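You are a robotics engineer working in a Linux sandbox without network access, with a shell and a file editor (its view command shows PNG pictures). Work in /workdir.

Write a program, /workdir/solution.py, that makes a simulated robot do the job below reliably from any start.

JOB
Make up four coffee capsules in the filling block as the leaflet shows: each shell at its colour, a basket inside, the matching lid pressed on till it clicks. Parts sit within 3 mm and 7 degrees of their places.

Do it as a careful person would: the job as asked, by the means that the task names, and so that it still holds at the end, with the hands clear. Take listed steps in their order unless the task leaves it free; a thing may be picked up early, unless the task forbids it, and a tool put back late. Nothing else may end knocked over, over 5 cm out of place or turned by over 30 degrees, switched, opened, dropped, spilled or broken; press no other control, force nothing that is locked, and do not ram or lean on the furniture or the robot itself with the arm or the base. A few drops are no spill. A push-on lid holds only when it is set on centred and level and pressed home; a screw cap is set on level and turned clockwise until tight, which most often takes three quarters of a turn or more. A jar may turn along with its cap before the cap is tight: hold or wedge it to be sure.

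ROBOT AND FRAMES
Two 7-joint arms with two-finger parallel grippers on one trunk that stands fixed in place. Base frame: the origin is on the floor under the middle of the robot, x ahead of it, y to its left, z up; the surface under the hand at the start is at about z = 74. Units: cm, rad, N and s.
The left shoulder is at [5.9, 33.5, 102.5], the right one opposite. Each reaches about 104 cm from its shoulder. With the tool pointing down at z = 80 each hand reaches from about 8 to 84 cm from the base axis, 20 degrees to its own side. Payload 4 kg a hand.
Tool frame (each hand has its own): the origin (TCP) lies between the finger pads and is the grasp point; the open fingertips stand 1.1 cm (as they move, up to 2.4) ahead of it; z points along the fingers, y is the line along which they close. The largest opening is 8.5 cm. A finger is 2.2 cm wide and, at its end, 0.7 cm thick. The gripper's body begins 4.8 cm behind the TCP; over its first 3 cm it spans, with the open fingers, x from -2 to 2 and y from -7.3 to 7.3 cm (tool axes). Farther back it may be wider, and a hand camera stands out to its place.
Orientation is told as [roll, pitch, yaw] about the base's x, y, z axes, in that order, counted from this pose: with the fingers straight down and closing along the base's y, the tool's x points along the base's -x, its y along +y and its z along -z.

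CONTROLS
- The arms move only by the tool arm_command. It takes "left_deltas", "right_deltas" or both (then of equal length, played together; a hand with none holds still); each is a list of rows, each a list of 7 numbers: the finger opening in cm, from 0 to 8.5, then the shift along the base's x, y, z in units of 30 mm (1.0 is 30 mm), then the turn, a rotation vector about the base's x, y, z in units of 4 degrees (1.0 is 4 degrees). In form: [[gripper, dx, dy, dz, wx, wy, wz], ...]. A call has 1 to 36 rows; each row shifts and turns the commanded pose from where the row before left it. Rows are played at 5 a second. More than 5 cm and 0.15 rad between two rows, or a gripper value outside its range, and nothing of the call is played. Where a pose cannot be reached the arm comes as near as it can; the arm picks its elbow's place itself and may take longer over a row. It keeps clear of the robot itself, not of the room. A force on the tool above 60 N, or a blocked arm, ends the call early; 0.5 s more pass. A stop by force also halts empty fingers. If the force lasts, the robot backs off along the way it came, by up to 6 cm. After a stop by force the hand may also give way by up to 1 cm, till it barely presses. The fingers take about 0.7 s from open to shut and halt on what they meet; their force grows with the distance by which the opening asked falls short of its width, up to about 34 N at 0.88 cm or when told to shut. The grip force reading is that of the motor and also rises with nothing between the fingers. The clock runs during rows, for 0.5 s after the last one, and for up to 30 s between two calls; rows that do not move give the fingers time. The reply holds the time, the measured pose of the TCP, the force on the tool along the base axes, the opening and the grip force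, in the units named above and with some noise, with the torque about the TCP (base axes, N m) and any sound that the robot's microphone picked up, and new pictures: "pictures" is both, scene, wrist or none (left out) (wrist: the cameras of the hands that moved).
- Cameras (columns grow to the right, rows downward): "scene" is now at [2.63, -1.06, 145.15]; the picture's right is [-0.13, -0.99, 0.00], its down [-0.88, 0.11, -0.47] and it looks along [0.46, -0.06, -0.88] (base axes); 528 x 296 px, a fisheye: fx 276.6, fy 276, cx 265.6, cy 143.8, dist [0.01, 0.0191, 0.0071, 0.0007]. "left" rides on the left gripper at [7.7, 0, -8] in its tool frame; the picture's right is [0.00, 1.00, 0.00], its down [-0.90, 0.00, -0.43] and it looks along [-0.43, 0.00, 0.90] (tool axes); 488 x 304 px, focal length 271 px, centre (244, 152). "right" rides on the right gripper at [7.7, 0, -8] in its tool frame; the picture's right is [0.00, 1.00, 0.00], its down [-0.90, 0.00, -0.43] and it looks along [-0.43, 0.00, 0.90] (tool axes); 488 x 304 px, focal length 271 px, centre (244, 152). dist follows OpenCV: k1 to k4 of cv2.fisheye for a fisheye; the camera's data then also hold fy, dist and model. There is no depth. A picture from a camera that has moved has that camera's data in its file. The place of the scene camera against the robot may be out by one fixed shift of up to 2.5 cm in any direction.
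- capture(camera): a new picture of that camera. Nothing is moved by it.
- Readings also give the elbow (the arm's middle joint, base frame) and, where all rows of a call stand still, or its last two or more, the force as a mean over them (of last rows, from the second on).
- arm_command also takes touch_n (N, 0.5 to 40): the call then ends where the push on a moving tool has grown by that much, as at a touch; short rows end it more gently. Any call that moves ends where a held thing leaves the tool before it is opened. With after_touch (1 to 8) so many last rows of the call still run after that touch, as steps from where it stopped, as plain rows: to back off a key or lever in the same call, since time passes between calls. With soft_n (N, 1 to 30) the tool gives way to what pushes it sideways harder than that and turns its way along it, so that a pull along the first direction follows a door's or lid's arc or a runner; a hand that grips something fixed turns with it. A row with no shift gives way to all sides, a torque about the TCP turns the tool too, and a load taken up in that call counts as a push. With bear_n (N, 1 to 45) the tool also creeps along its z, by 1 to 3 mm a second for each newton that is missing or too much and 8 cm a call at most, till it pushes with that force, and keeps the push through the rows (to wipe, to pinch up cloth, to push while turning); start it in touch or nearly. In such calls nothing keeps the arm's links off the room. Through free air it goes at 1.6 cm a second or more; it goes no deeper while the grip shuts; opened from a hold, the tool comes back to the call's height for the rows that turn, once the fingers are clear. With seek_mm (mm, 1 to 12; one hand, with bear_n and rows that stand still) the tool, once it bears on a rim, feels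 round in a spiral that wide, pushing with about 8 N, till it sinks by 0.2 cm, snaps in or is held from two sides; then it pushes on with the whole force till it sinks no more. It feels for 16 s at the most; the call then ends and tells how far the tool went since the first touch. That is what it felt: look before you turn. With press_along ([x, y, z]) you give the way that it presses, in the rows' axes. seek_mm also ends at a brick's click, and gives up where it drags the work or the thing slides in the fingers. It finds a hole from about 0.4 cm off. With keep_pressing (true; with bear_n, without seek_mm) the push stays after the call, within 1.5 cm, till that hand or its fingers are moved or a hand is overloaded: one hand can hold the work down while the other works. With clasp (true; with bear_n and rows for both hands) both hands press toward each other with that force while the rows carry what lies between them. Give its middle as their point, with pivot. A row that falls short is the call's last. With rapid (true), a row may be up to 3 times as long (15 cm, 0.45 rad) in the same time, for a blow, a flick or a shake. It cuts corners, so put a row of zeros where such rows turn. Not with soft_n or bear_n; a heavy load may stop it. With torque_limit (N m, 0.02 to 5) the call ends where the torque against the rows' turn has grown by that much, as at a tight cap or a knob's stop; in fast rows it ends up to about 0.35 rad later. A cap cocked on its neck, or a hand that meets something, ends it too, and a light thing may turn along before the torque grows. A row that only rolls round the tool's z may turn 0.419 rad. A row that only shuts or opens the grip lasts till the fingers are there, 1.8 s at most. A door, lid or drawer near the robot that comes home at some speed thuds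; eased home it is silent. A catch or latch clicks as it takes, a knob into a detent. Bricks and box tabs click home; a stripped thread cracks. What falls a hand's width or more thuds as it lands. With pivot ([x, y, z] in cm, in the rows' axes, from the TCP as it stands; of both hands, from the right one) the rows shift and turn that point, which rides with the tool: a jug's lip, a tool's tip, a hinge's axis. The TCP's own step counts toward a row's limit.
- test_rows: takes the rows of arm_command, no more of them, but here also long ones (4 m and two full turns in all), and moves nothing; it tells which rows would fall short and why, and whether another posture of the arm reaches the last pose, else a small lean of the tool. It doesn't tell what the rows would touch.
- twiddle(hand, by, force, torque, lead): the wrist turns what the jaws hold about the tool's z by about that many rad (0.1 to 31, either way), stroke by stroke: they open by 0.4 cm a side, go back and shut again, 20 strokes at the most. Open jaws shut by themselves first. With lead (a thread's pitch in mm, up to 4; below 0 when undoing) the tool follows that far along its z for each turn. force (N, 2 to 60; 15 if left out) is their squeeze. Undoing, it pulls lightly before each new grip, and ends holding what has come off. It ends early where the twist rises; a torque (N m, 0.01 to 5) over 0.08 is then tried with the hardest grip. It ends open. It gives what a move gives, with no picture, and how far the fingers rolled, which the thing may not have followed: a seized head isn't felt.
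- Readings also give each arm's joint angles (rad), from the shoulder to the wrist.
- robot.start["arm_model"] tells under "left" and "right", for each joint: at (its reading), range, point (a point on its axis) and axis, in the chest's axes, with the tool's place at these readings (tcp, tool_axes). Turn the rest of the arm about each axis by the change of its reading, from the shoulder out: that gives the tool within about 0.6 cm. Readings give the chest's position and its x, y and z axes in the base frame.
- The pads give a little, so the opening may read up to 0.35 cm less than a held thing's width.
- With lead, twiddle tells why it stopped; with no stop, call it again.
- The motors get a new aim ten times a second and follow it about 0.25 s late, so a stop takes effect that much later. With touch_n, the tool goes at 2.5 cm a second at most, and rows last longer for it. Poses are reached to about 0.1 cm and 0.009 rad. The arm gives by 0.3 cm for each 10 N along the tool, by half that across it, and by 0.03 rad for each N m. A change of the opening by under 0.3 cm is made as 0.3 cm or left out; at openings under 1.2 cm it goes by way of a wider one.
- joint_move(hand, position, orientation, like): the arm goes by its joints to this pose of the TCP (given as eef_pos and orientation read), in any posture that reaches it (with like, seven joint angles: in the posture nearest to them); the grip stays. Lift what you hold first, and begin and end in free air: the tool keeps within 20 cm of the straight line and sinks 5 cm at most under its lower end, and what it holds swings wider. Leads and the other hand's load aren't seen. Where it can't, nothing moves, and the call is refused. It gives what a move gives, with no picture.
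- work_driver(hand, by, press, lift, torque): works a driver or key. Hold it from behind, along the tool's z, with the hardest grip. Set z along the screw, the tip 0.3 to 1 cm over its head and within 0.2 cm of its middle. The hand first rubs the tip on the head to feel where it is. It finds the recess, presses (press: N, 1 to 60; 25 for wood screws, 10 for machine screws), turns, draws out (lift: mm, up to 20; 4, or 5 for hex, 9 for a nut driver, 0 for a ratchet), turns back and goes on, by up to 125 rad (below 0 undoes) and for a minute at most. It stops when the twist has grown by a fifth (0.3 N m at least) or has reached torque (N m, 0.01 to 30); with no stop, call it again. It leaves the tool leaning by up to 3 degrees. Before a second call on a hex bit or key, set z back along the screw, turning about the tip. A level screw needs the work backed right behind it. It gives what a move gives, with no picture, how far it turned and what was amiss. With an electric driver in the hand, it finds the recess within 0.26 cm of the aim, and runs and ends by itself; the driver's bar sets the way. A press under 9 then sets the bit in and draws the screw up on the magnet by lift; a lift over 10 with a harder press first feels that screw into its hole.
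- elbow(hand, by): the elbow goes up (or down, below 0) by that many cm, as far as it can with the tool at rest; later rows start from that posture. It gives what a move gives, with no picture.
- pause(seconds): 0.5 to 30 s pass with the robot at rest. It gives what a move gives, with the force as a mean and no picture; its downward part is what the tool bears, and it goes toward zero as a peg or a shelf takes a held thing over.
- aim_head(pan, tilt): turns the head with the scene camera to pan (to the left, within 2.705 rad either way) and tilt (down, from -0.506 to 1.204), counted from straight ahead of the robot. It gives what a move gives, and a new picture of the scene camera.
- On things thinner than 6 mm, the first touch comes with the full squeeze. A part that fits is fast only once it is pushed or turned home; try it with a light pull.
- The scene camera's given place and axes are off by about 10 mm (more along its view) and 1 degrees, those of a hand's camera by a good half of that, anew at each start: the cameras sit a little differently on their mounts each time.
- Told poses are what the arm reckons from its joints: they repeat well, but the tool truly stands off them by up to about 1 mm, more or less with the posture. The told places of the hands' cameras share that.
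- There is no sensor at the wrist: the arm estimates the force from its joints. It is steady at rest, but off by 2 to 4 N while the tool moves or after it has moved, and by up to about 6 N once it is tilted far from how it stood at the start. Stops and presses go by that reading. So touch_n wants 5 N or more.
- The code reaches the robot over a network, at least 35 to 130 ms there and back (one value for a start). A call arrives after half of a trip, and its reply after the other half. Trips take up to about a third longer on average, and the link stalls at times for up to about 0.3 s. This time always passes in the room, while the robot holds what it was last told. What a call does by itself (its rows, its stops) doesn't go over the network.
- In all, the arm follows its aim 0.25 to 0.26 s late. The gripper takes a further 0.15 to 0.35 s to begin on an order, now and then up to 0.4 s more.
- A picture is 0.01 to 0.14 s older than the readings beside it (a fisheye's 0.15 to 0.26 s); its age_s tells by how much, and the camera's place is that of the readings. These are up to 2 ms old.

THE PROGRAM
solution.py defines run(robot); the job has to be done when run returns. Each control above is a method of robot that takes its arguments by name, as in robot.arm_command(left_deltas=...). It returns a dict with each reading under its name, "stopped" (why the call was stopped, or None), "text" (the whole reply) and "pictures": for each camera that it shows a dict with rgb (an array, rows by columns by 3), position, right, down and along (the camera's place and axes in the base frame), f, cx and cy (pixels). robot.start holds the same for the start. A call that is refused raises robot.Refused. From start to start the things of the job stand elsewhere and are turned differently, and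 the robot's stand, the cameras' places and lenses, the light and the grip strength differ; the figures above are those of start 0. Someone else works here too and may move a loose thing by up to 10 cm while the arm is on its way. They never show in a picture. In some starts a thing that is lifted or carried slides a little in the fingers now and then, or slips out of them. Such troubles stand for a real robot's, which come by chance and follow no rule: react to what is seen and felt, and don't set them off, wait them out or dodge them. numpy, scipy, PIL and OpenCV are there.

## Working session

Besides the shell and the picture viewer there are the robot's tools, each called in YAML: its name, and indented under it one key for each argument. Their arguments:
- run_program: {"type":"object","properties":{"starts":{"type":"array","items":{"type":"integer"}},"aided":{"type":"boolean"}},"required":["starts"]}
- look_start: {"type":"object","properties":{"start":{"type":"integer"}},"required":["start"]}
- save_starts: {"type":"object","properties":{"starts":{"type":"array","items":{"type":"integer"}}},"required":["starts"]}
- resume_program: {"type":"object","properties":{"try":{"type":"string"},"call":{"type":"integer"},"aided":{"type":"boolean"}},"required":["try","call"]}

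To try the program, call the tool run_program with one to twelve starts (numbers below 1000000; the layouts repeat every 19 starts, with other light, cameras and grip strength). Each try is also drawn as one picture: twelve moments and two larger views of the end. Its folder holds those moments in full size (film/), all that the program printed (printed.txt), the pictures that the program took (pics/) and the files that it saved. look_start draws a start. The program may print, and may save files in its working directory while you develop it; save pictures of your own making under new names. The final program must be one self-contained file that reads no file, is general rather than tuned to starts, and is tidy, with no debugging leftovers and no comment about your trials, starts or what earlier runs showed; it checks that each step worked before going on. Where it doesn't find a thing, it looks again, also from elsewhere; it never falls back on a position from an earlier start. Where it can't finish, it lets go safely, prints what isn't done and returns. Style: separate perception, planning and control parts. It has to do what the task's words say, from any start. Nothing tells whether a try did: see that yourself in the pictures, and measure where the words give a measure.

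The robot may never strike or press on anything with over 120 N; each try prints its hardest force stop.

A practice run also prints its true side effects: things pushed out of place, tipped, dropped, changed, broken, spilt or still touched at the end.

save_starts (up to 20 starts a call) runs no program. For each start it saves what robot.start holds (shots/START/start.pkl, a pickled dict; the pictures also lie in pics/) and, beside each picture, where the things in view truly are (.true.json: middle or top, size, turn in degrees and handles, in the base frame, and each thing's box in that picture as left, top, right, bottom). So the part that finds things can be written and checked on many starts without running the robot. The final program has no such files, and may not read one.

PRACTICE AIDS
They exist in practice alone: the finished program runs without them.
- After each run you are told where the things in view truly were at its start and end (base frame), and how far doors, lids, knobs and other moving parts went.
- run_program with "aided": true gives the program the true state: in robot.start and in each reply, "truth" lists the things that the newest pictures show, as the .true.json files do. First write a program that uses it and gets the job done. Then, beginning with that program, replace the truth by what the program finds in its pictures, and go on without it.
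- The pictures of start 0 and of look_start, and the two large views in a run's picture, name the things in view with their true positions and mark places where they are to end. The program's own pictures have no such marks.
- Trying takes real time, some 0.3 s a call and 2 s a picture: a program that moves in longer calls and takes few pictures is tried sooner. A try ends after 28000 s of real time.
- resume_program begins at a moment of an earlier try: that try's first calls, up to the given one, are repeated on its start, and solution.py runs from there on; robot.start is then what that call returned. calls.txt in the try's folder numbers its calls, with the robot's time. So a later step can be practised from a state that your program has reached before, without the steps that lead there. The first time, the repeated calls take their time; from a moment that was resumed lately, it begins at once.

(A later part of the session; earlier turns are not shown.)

View /workdir/view/scenes.png

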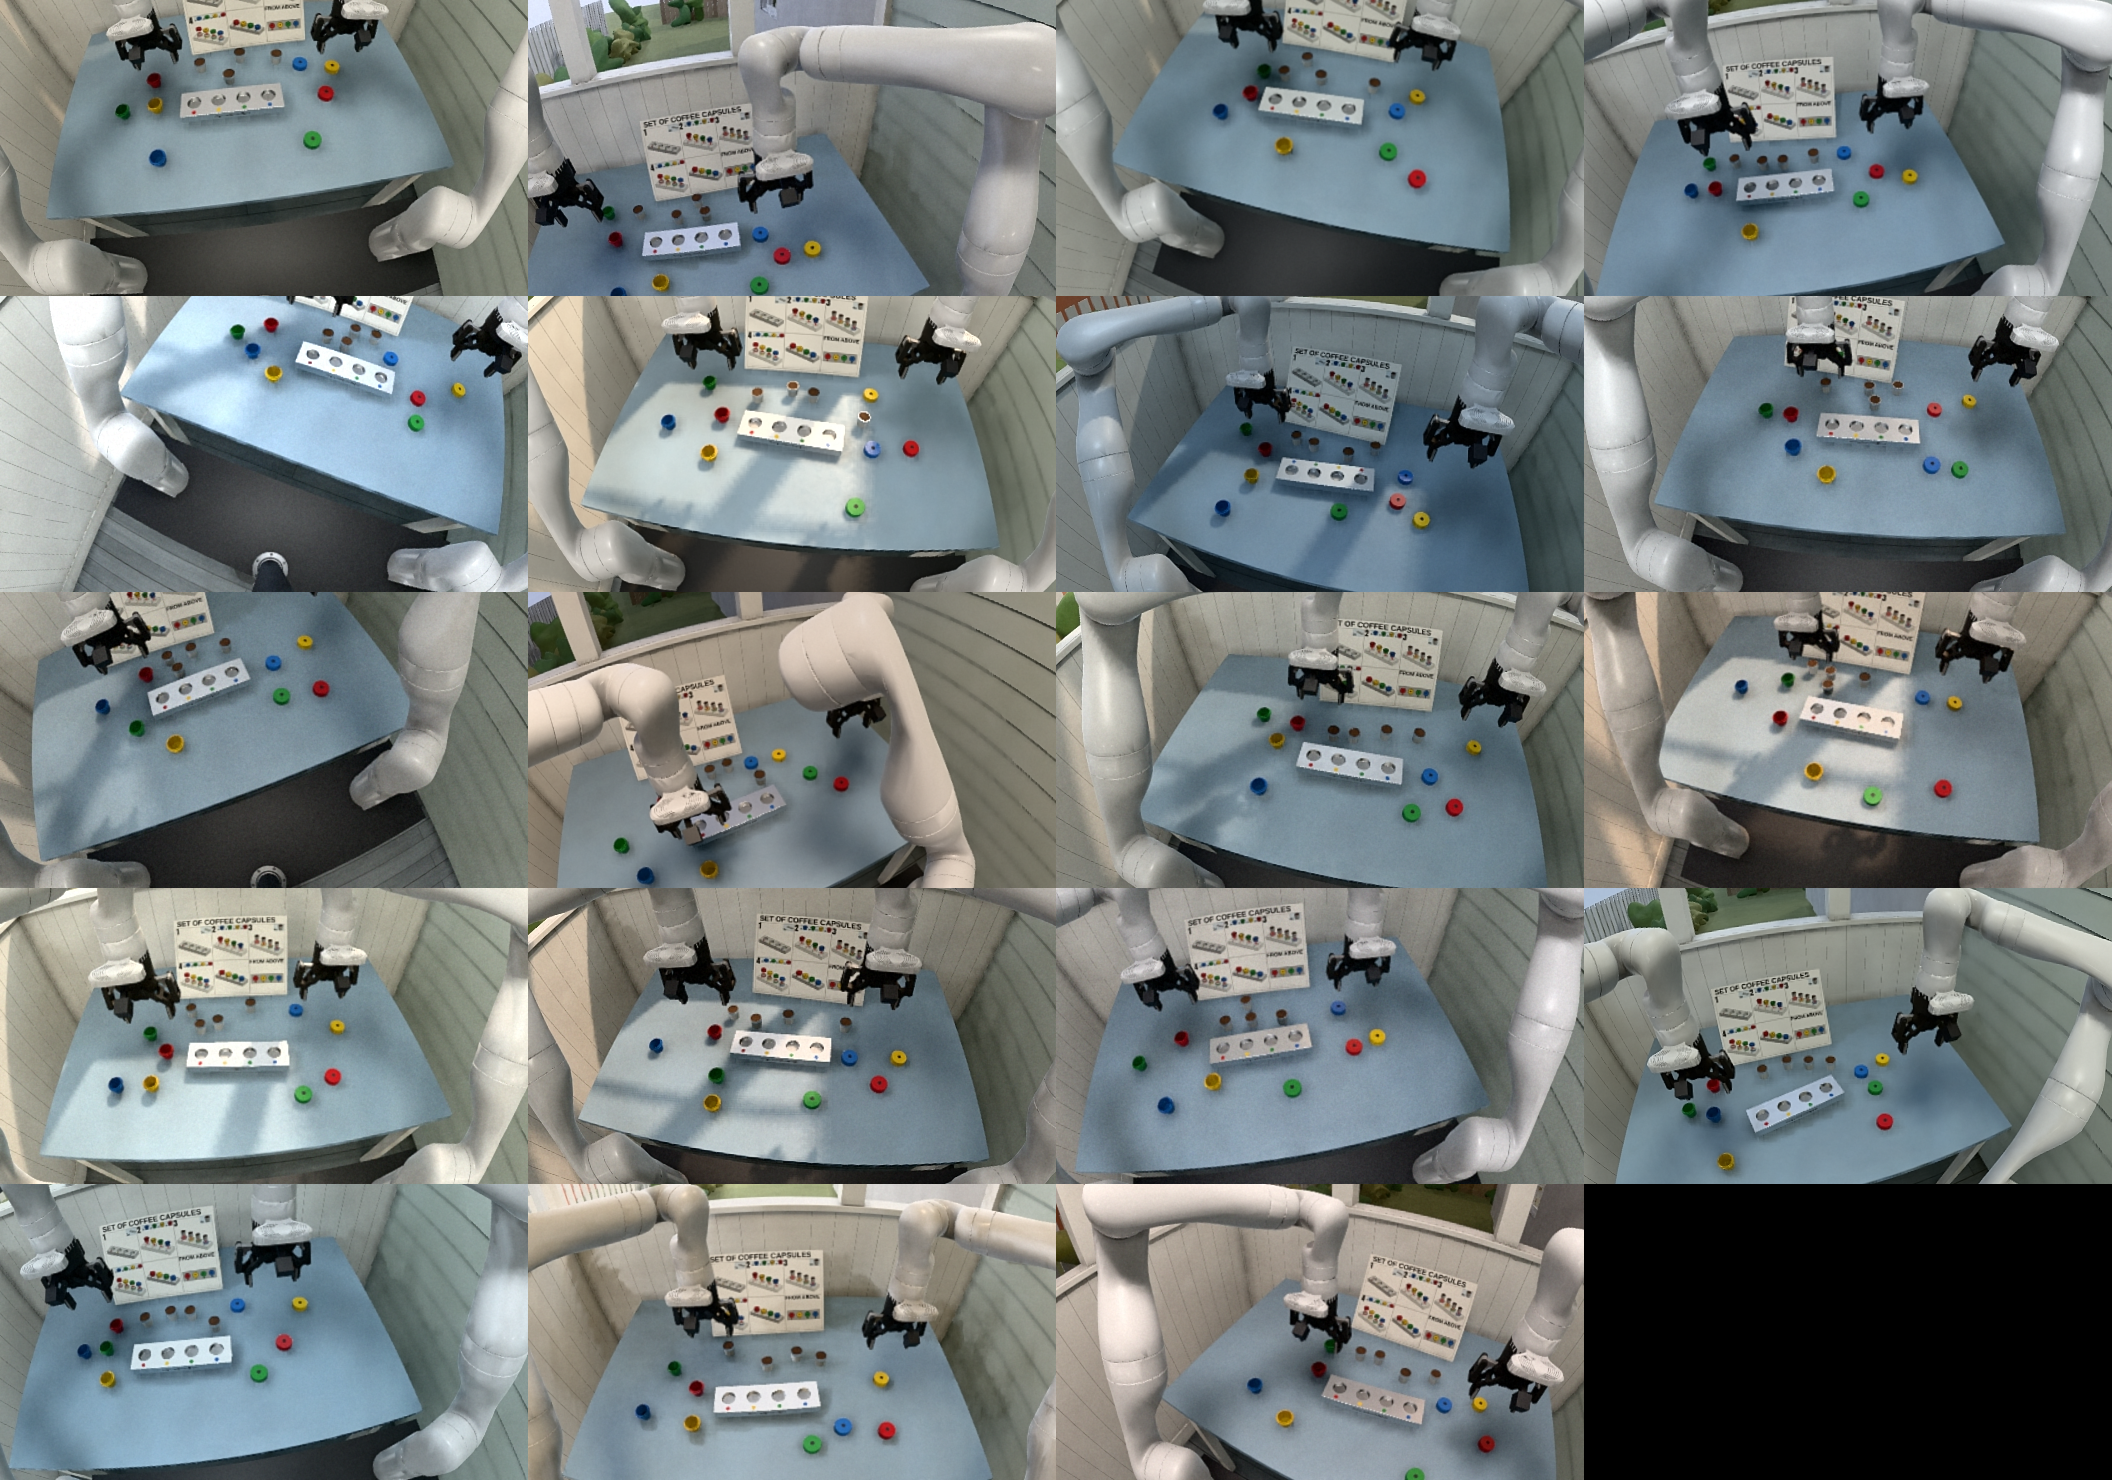

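```bash
cd /workdir; python - <<'E'
import json,pickle,numpy as np,cv2,itertools
from collections import defaultdict
R=defaultdict(list)
for s in range(19):
    things={}
    for c in ('scene','left','right'):
        for th in json.load(open(f'shots/{s}/pics/000_{c}.true.json'))['things']:
            things[(th['name'],tuple(th['centre']))]=th
    T=list(things.values())
    b=[t for t in T if 'block' in t['name']][0]
    P=[t for t in T if 'block' not in t['name'] and 'leaf' not in t['name']]
    md=min(np.hypot(*(np.array(a['centre'])-c['centre'])[:2]) for a,c in itertools.combinations(P,2))
    a=np.radians(b['yaw']);u=np.array([np.cos(a),np.sin(a)]);v=np.array([-u[1],u[0]])
    db=[]
    for t in P:
        d=np.array(t['centre'][:2])-b['centre'][:2]
        db.append(np.hypot(max(abs(d@u)-15.5,0),max(abs(d@v)-4.5,0))-t['size'][0]/2)
    print(s,len(T),b['centre'],b['yaw'],'mind %.1f'%md,'to block %.1f'%min(db),[ (t['centre'],t['size'],t['yaw'],t['tilt']) for t in T if 'leaf' in t['name']], set(t['foot_top_z'][0] for t in T), set(tuple(t['size']) for t in P))
    for t in T: R[t['name'].split()[-1]].append(t['centre'])
for k,v in R.items(): print(k,np.min(v,0),np.max(v,0))
ims=[]
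for s in range(12):
    st=pickle.load(open(f'/workdir/shots/{s}/start.pkl','rb'))
    ims+= [st['pictures'][c]['rgb'][:,:,::-1] for c in('right','left')]
    print(s,[ (st['pictures'][c]['f'],st['pictures'][c]['cx']) for c in('right','left','scene')])
cv2.imwrite('/workdir/view/hands.png',np.vstack([np.hstack(ims[i:i+4]) for i in range(0,24,4)]))
E
```

```text
0 13 [53.6, 1.9, 75.7] -91.0 mind 8.3 to block 3.4 [] {74.0} {(3.9, 3.9, 4.3), (5.1, 5.1, 2.0), (5.1, 5.1, 3.6)}
1 13 [59.3, 9.9, 75.7] -94.0 mind 7.0 to block 3.9 [] {74.0} {(3.9, 3.9, 4.3), (5.1, 5.1, 2.0), (5.1, 5.1, 3.6)}
2 14 [51.0, 15.7, 75.7] -87.0 mind 7.4 to block 2.3 [([88.3, 12.9, 87.3], [42.0, 19.3, 26.5], -91.0, 0)] {74.0} {(3.9, 3.9, 4.3), (5.1, 5.1, 2.0), (5.1, 5.1, 3.6)}
3 13 [56.8, 8.6, 75.7] -92.0 mind 7.1 to block 3.8 [] {74.0} {(3.9, 3.9, 4.3), (5.1, 5.1, 2.0), (5.1, 5.1, 3.6)}
4 13 [56.5, -0.8, 75.7] -88.0 mind 6.8 to block 3.1 [] {74.0} {(3.9, 3.9, 4.3), (5.1, 5.1, 2.0), (5.1, 5.1, 3.6)}
5 13 [50.7, 5.9, 75.7] -95.0 mind 7.3 to block 4.6 [] {74.0} {(3.9, 3.9, 4.3), (5.1, 5.1, 2.0), (5.1, 5.1, 3.6)}
6 14 [57.3, 13.0, 75.7] 94.0 mind 7.3 to block 3.7 [([89.5, 15.2, 87.3], [42.0, 19.3, 26.5], -96.0, 0)] {74.0} {(3.9, 3.9, 4.3), (5.1, 5.1, 2.0), (5.1, 5.1, 3.6)}
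7 14 [54.8, -0.6, 75.7] -90.0 mind 6.7 to block 4.3 [([90.7, 11.1, 87.3], [42.0, 19.3, 26.5], -100.0, 0)] {74.0} {(3.9, 3.9, 4.3), (5.1, 5.1, 2.0), (5.1, 5.1, 3.6)}
8 13 [52.9, -0.6, 75.7] -89.0 mind 7.0 to block 2.6 [] {74.0} {(3.9, 3.9, 4.3), (5.1, 5.1, 2.0), (5.1, 5.1, 3.6)}
9 13 [54.2, -5.3, 75.7] -87.0 mind 6.5 to block 3.4 [] {74.0} {(3.9, 3.9, 4.3), (5.1, 5.1, 2.0), (5.1, 5.1, 3.6)}
10 14 [51.0, 4.5, 75.7] -90.0 mind 6.6 to block 3.9 [([89.0, -0.2, 87.3], [42.0, 19.3, 26.5], -85.0, 0)] {74.0} {(3.9, 3.9, 4.3), (5.1, 5.1, 2.0), (5.1, 5.1, 3.6)}
11 14 [49.5, 7.8, 75.7] -93.0 mind 6.4 to block 3.8 [([84.6, 10.9, 87.3], [42.0, 19.3, 26.5], -94.0, 0)] {74.0} {(3.9, 3.9, 4.3), (5.1, 5.1, 2.0), (5.1, 5.1, 3.6)}
12 13 [53.4, 0.3, 75.7] -95.0 mind 6.4 to block 5.2 [] {74.0} {(3.9, 3.9, 4.3), (5.1, 5.1, 2.0), (5.1, 5.1, 3.6)}
13 13 [52.5, 9.5, 75.7] -92.0 mind 9.2 to block 3.3 [] {74.0} {(3.9, 3.9, 4.3), (5.1, 5.1, 2.0), (5.1, 5.1, 3.6)}
14 14 [52.2, 5.0, 75.7] -90.0 mind 8.1 to block 2.6 [([86.2, 5.8, 87.3], [42.0, 19.3, 26.5], -94.0, 0)] {74.0} {(3.9, 3.9, 4.3), (5.1, 5.1, 2.0), (5.1, 5.1, 3.6)}
15 13 [58.2, -3.7, 75.7] -75.0 mind 7.9 to block 4.3 [] {74.0} {(3.9, 3.9, 4.3), (5.1, 5.1, 2.0), (5.1, 5.1, 3.6)}
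16 13 [49.8, 17.6, 75.7] -94.0 mind 6.9 to block 3.6 [] {74.0} {(3.9, 3.9, 4.3), (5.1, 5.1, 2.0), (5.1, 5.1, 3.6)}
17 14 [49.5, 6.5, 75.7] -86.0 mind 8.2 to block 4.0 [([88.6, 8.0, 87.3], [42.0, 19.3, 26.5], -86.0, 0)] {74.0} {(3.9, 3.9, 4.3), (5.1, 5.1, 2.0), (5.1, 5.1, 3.6)}
18 13 [54.9, 10.4, 75.7] -84.0 mind 6.7 to block 2.5 [] {74.0} {(3.9, 3.9, 4.3), (5.1, 5.1, 2.0), (5.1, 5.1, 3.6)}
block [49.5 -5.3 75.7] [59.3 17.6 75.7]
shell [29.8  6.9 75.8] [77.5 52.8 75.8]
basket [ 57.4 -18.9  76.2] [76.9 29.6 76.2]
lid [ 26.  -41.9  75. ] [74.   6.3 75. ]
leaflet [84.6 -0.2 87.3] [90.7 15.2 87.3]
0 [(271.4, 244.0), (271.4, 244.0), (276.6, 265.6)]
1 [(271.4, 244.0), (271.4, 244.0), (276.6, 265.6)]
2 [(271.4, 244.0), (271.4, 244.0), (276.6, 265.6)]
3 [(271.4, 244.0), (271.4, 244.0), (276.6, 265.6)]
4 [(271.4, 244.0), (271.4, 244.0), (276.6, 265.6)]
5 [(271.4, 244.0), (271.4, 244.0), (276.6, 265.6)]
6 [(271.4, 244.0), (271.4, 244.0), (276.6, 265.6)]
7 [(271.4, 244.0), (271.4, 244.0), (276.6, 265.6)]
8 [(271.4, 244.0), (271.4, 244.0), (276.6, 265.6)]
9 [(271.4, 244.0), (271.4, 244.0), (276.6, 265.6)]
10 [(271.4, 244.0), (271.4, 244.0), (276.6, 265.6)]
11 [(271.4, 244.0), (271.4, 244.0), (276.6, 265.6)]
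```

View /workdir/view/hands.png

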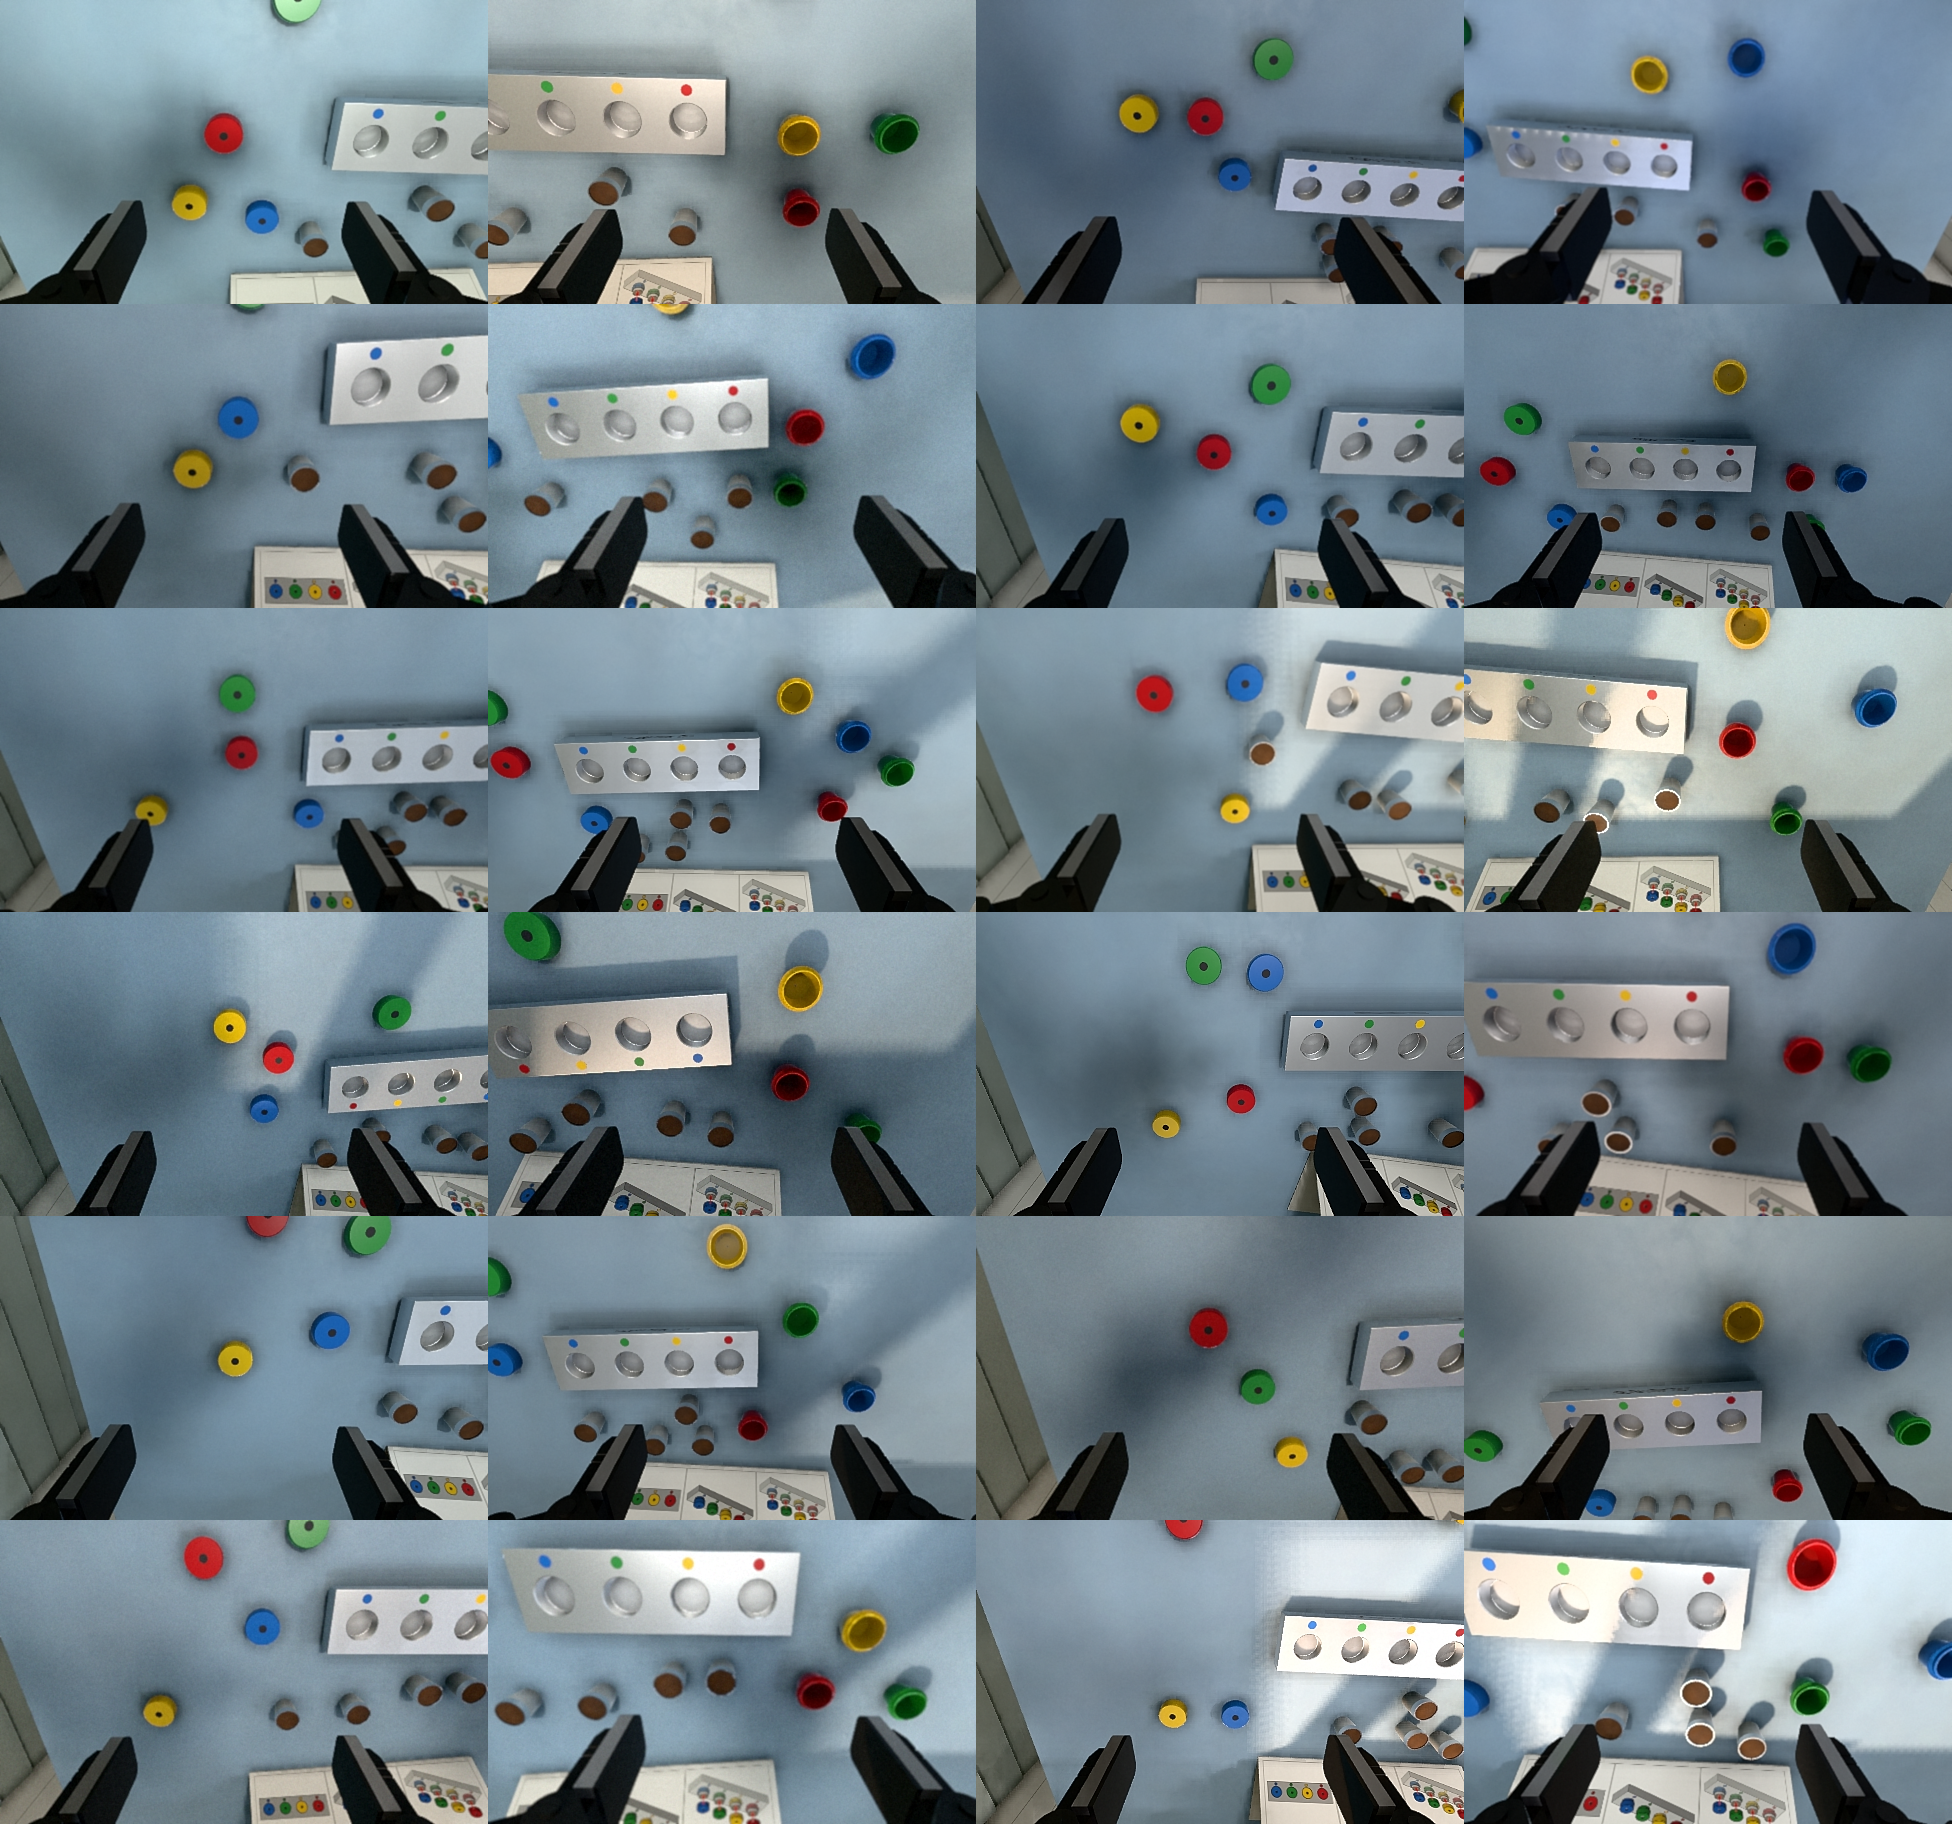

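```bash
cd /workdir; cat > tools/base.py <<'E'
import numpy as np, pickle, cv2, time
from scipy.spatial.transform import Rotation as Rot
R0=np.diag([-1.,1,-1])
def rot(rpy): return Rot.from_euler('xyz',rpy).as_matrix()
class Arm:
    def __init__(s,robot,side):
        s.r=robot;s.side=side;s.last=robot.start
        s.p=np.array(robot.start[side+'_eef_pos'],float);s.R=rot(robot.start[side+'_orientation']);s.g=8.5
    def sync(s,rep):
        s.last=rep; s.p=np.array(rep[s.side+'_eef_pos'],float); s.R=rot(rep[s.side+'_orientation'])
    def go(s,p=None,rpy=None,g=None,step=3.0,hold=0,**kw):
        p=s.p if p is None else np.array(p,float)
        R=s.R if rpy is None else rot(rpy)
        if g is not None: s.g=g
        w=Rot.from_matrix(R@s.R.T).as_rotvec(); d=p-s.p
        n=int(max(1,np.ceil(np.linalg.norm(d)/step),np.ceil(np.linalg.norm(w)/0.12)))
        rows=[[s.g,*(d/n/3),*(w/n/np.radians(4))]]*n+[[s.g,0,0,0,0,0,0]]*hold
        rows=[[float(x) for x in r] for r in rows]
        while rows:
            k=dict(kw)
            if len(rows)>36: k.pop('pictures',None)
            rep=s.r.arm_command(**{s.side+'_deltas':rows[:36]},**k); rows=rows[36:]
            if rep['stopped']: print('STOP',rep['stopped']);break
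        s.sync(rep)
        return rep
E
cat tools/base.py > solution.py; cat >> solution.py <<'E'
def run(robot):
    L=Arm(robot,'left');R=Arm(robot,'right')
    T=robot.start.get('truth'); print(T)
    log=[]
    def shot(a,p,rpy,tag):
        rep=a.go(p,rpy,pictures='wrist',hold=1); log.append((tag,rep)); print(tag,rep['text'][:700])
    shot(L,[62,12,100],[0,-0.7,0],'leaf')
    shot(L,[68,14,98],[0,-0.7,0],'leaf2')
    shot(L,[68,-4,98],[0,-0.7,0],'leaf3')
    L.go([50,20,100],[0,0,0])
    shot(L,[56.2,26.1,88],[0,0,0],'shell')
    shot(L,[56.2,26.1,82],[0,0,0],'shell')
    L.go([37,24.2,90],[0,0,0])
    shot(L,[53.6,12.4,90],[0,0,0],'block')
    shot(L,[53.6,12.4,82],[0,0,0],'block')
    L.go([53.6,12.4,90],[0,0,0])
    shot(L,[63.5,1.9,83],[0,0,0],'basket')
    L.go([53.6,12.4,92],[0,0,0])
    L.go([48,26.1,92],[0,-0.9,0])
    shot(L,[48,26.1,80],[0,-0.9,0],'shellside')
    L.go([48,26.1,95],[0,0,0])
    R.go([45,-27.8,92],[0,-0.9,0])
    shot(R,[47,-27.8,80],[0,-0.9,0],'lidside')
    R.go([45,-20,92],[0,-0.9,0])
    R.go([62,-14.5,90],[0,-0.9,0])
    shot(R,[65,-14.5,83],[0,-0.9,0],'basketside')
    R.go([53.6,-27.8,95],[0,0,0])
    shot(R,[53.6,-27.8,80],[0,0,0],'lid')
    pickle.dump(log,open('log.pkl','wb'))
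E
```

```text
(no output)
```

run_program:
  starts: [0]
  aided: true

```text
start 0: the program ran to its end; ended at 45 s after 22 calls; force stops 0; side effects: none; picture: runs/003_start0/film.png
truly, at the start (base frame, cm): filling block middle [53.6, 1.9, 75.7], turned -91.0 degrees; red capsule shell middle [67.4, 27.6, 75.8], turned -67.0 degrees; filled coffee basket middle [70.4, 11.2, 76.2], turned -30.0 degrees; yellow capsule shell middle [56.2, 26.1, 75.8], turned -11.0 degrees; filled coffee basket middle [63.5, 1.9, 76.2], turned 45.0 degrees; green capsule shell middle [56.1, 37.7, 75.8], turned -93.0 degrees; filled coffee basket middle [72.8, -2.4, 76.2], turned -63.0 degrees; blue capsule shell middle [37.5, 24.2, 75.8], turned 18.0 degrees; filled coffee basket middle [70.2, -14.5, 76.2], turned -112.0 degrees; red capsule lid middle [53.6, -27.8, 75.0], turned 85.0 degrees; yellow capsule lid middle [64.7, -33.1, 75.0], turned 121.0 degrees; green capsule lid middle [37.8, -19.7, 75.0], turned -91.0 degrees; blue capsule lid middle [67.3, -22.3, 75.0], turned -48.0 degrees
truly, at the end (base frame, cm): filling block middle [53.6, 1.9, 75.7], turned -91.0 degrees; red capsule shell middle [67.4, 27.6, 75.8], turned -67.0 degrees; filled coffee basket middle [70.4, 11.2, 76.2], turned -30.0 degrees; yellow capsule shell middle [56.2, 26.1, 75.8], turned -11.0 degrees; filled coffee basket middle [63.5, 1.9, 76.2], turned 45.0 degrees; green capsule shell middle [56.1, 37.7, 75.8], turned -93.0 degrees; filled coffee basket middle [72.8, -2.4, 76.2], turned -63.0 degrees; blue capsule shell middle [37.5, 24.2, 75.8], turned 18.0 degrees; filled coffee basket middle [70.2, -14.5, 76.2], turned -112.0 degrees; red capsule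 lid middle [53.6, -27.8, 75.0], turned 85.0 degrees; yellow capsule lid middle [64.7, -33.1, 75.0], turned 121.0 degrees; green capsule lid middle [37.8, -19.7, 75.0], turned -91.0 degrees; blue capsule lid middle [67.3, -22.3, 75.0], turned -48.0 degrees; leaflet middle [89.0, -5.9, 87.3], turned -88.0 degrees
ach, approached as far as the arm can: row 1 (row 1: joint 4 at its end (1 is at the shoulder); short by 2.8 cm and 0.017 rad)
right_eef_pos: [48.08, -25.34, 100.24]
right_orientation: [0.0, 0.0, 0.0]
right_contact_force: [-0.1, -1.1, -1.6]
right_ft_torque: [0.23, 0.01, 0.1]
right_finger_gap: 8.51
right_gripper_force: 0.0
right_joint angles: [-0.56, 0.609, -1.223, 1.587,
lidside time: 35.5
left_eef_pos: [48.04, 26.15, 94.96]
left_orientation: [0.0, 0.002, -0.003]
left_contact_force: [0.3, 0.4, 0.6]
left_ft_torque: [-0.08, 0.05, -0.17]
left_finger_gap: 8.51
left_gripper_force: 0.0
left_joint angles: [-0.438, 0.534, -0.901, 1.698, 0.456, 1.134, 2.552]
left_elbow: [24.69, 42.61, 138.91]
right_eef_pos: [45.6, -27.38, 93.21]
right_orientation: [0.0, -0.747, 0.004]
right_contact_force: [0.5, 2.1, -0.2]
right_ft_torque: [-0.08, 0.08, -0.18]
right_finger_gap: 8.51
right_gripper_force: 0.1
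right_joint angles: [-0.653, 0.319, -1.126, 2.527, 2.061, 0.59, 0.869]
right_elbow: [15.5, -41.39, 142.6]
right hand out of reach, approached as far as the arm can: row 1 (row 1: joint 4 a
basketside time: 40.9
left_eef_pos: [48.02, 26.16, 94.98]
left_orientation: [0.0, 0.0, -0.003]
left_contact_force: [0.8, 0.9, 0.1]
left_ft_torque: [-0.03, 0.05, -0.15]
left_finger_gap: 8.51
left_gripper_force: 0.0
left_joint angles: [-0.44, 0.534, -0.901, 1.698, 0.456, 1.134, 2.553]
left_elbow: [24.69, 42.61, 138.99]
right_eef_pos: [64.97, -14.53, 82.94]
right_orientation: [0.001, -0.903, 0.005]
right_contact_force: [-1.4, 0.2, -1.6]
right_ft_torque: [0.11, -0.28, 0.23]
right_finger_gap: 8.51
right_gripper_force: 0.1
right_joint angles: [-0.155, 1.127, -1.016, 2.025, 2.318, 1.237, 0.979]
right_elbow: [43.2, -39.6, 121.0]
right joints allow a turn about the tool's z of: [5.236, -3.665]
chest position: [
lid time: 45.4
left_eef_pos: [48.02, 26.16, 94.98]
left_orientation: [0.0, 0.002, -0.003]
left_contact_force: [1.6, 1.8, 0.2]
left_ft_torque: [-0.11, 0.23, -0.08]
left_finger_gap: 8.51
left_gripper_force: 0.1
left_joint angles: [-0.44, 0.534, -0.901, 1.698, 0.456, 1.134, 2.553]
left_elbow: [24.69, 42.61, 138.99]
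right_eef_pos: [53.65, -27.85, 79.9]
right_orientation: [-0.002, 0.003, 0.003]
right_contact_force: [1.0, -1.3, 0.2]
right_ft_torque: [0.14, 0.18, -0.03]
right_finger_gap: 8.51
right_gripper_force: 0.1
right_joint angles: [-0.534, 1.129, -1.243, 1.689, 1.141, 1.229, 2.142]
right_elbow: [38.0, -53.1, 120.98]
right joints allow a turn about the tool's z of: [6.283, -1.047]
chest position:
```

```bash
cd /workdir; ls runs/003_start0 runs/003_start0/pics; cat runs/003_start0/calls.txt | cut -c1-200; python - <<'E'
import pickle,numpy as np,cv2
log=pickle.load(open('runs/003_start0/log.pkl','rb'))
print(log[-1][1]['text']); print(log[-1][1].keys())
ims=[list(r['pictures'].values())[0]['rgb'][:,:,::-1] for t,r in log]
up=lambda i:cv2.resize(i,None,fx=2,fy=2,interpolation=cv2.INTER_CUBIC)
cv2.imwrite('view/leaf.png',np.hstack([up(cv2.rotate(ims[i],cv2.ROTATE_180)) for i in (0,2)]))
cv2.imwrite('view/a.png',np.vstack([np.hstack([up(ims[i]) for i in p]) for p in ((4,6),(7,8),(10,11))]))
E
```

```text
runs/003_start0:
calls.txt
film
film.png
log.pkl
pics
printed.txt
solution.py

runs/003_start0/pics:
000_left.json
000_left.png
000_right.json
000_right.png
000_scene.json
000_scene.png
001_left.json
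001_left.png
002_left.json
002_left.png
003_left.json
003_left.png
006_left.json
006_left.png
007_left.json
007_left.png
010_left.json
010_left.png
011_left.json
011_left.png
014_left.json
014_left.png
018_left.json
018_left.png
022_right.json
022_right.png
026_right.json
026_right.png
029_right.json
029_right.png
1 2.0 s arm_command
2 3.5 s arm_command
3 5.7 s arm_command
4 8.6 s arm_command
5 10.4 s arm_command
6 11.8 s arm_command
7 14.1 s arm_command
8 16.3 s arm_command
9 17.8 s arm_command
10 19.0 s arm_command
11 21.0 s arm_command
12 22.9 s arm_command
13 26.7 s arm_command
14 27.8 s arm_command
15 31.4 s arm_command
16 34.6 s arm_command
17 35.5 s arm_command
18 37.5 s arm_command
19 39.5 s arm_command
20 40.9 s arm_command
21 43.4 s arm_command
22 45.4 s arm_command
time: 45.4
left_eef_pos: [48.02, 26.16, 94.98]
left_orientation: [0.0, 0.002, -0.003]
left_contact_force: [1.6, 1.8, 0.2]
left_ft_torque: [-0.11, 0.23, -0.08]
left_finger_gap: 8.51
left_gripper_force: 0.1
left_joint angles: [-0.44, 0.534, -0.901, 1.698, 0.456, 1.134, 2.553]
left_elbow: [24.69, 42.61, 138.99]
right_eef_pos: [53.65, -27.85, 79.9]
right_orientation: [-0.002, 0.003, 0.003]
right_contact_force: [1.0, -1.3, 0.2]
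right_ft_torque: [0.14, 0.18, -0.03]
right_finger_gap: 8.51
right_gripper_force: 0.1
right_joint angles: [-0.534, 1.129, -1.243, 1.689, 1.141, 1.229, 2.142]
right_elbow: [38.0, -53.1, 120.98]
right joints allow a turn about the tool's z of: [6.283, -1.047]
chest position: [-0.0, -0.02, 102.46]
chest axes: [[1.0, 0.0, 0.0], [0.0, 1.0, 0.0], [0.0, 0.0, 1.0]]
head pan, tilt: [-0.129, 1.084]
dict_keys(['stopped', 'text', 'time', 'left_eef_pos', 'left_orientation', 'left_contact_force', 'left_ft_torque', 'left_finger_gap', 'left_gripper_force', 'left_joint angles', 'left_elbow', 'right_eef_pos', 'right_orientation', 'right_contact_force', 'right_ft_torque', 'right_finger_gap', 'right_gripper_force', 'right_joint angles', 'right_elbow', "right joints allow a turn about the tool's z of", 'chest position', 'chest axes', 'head pan, tilt', 'truth', 'pictures'])
```

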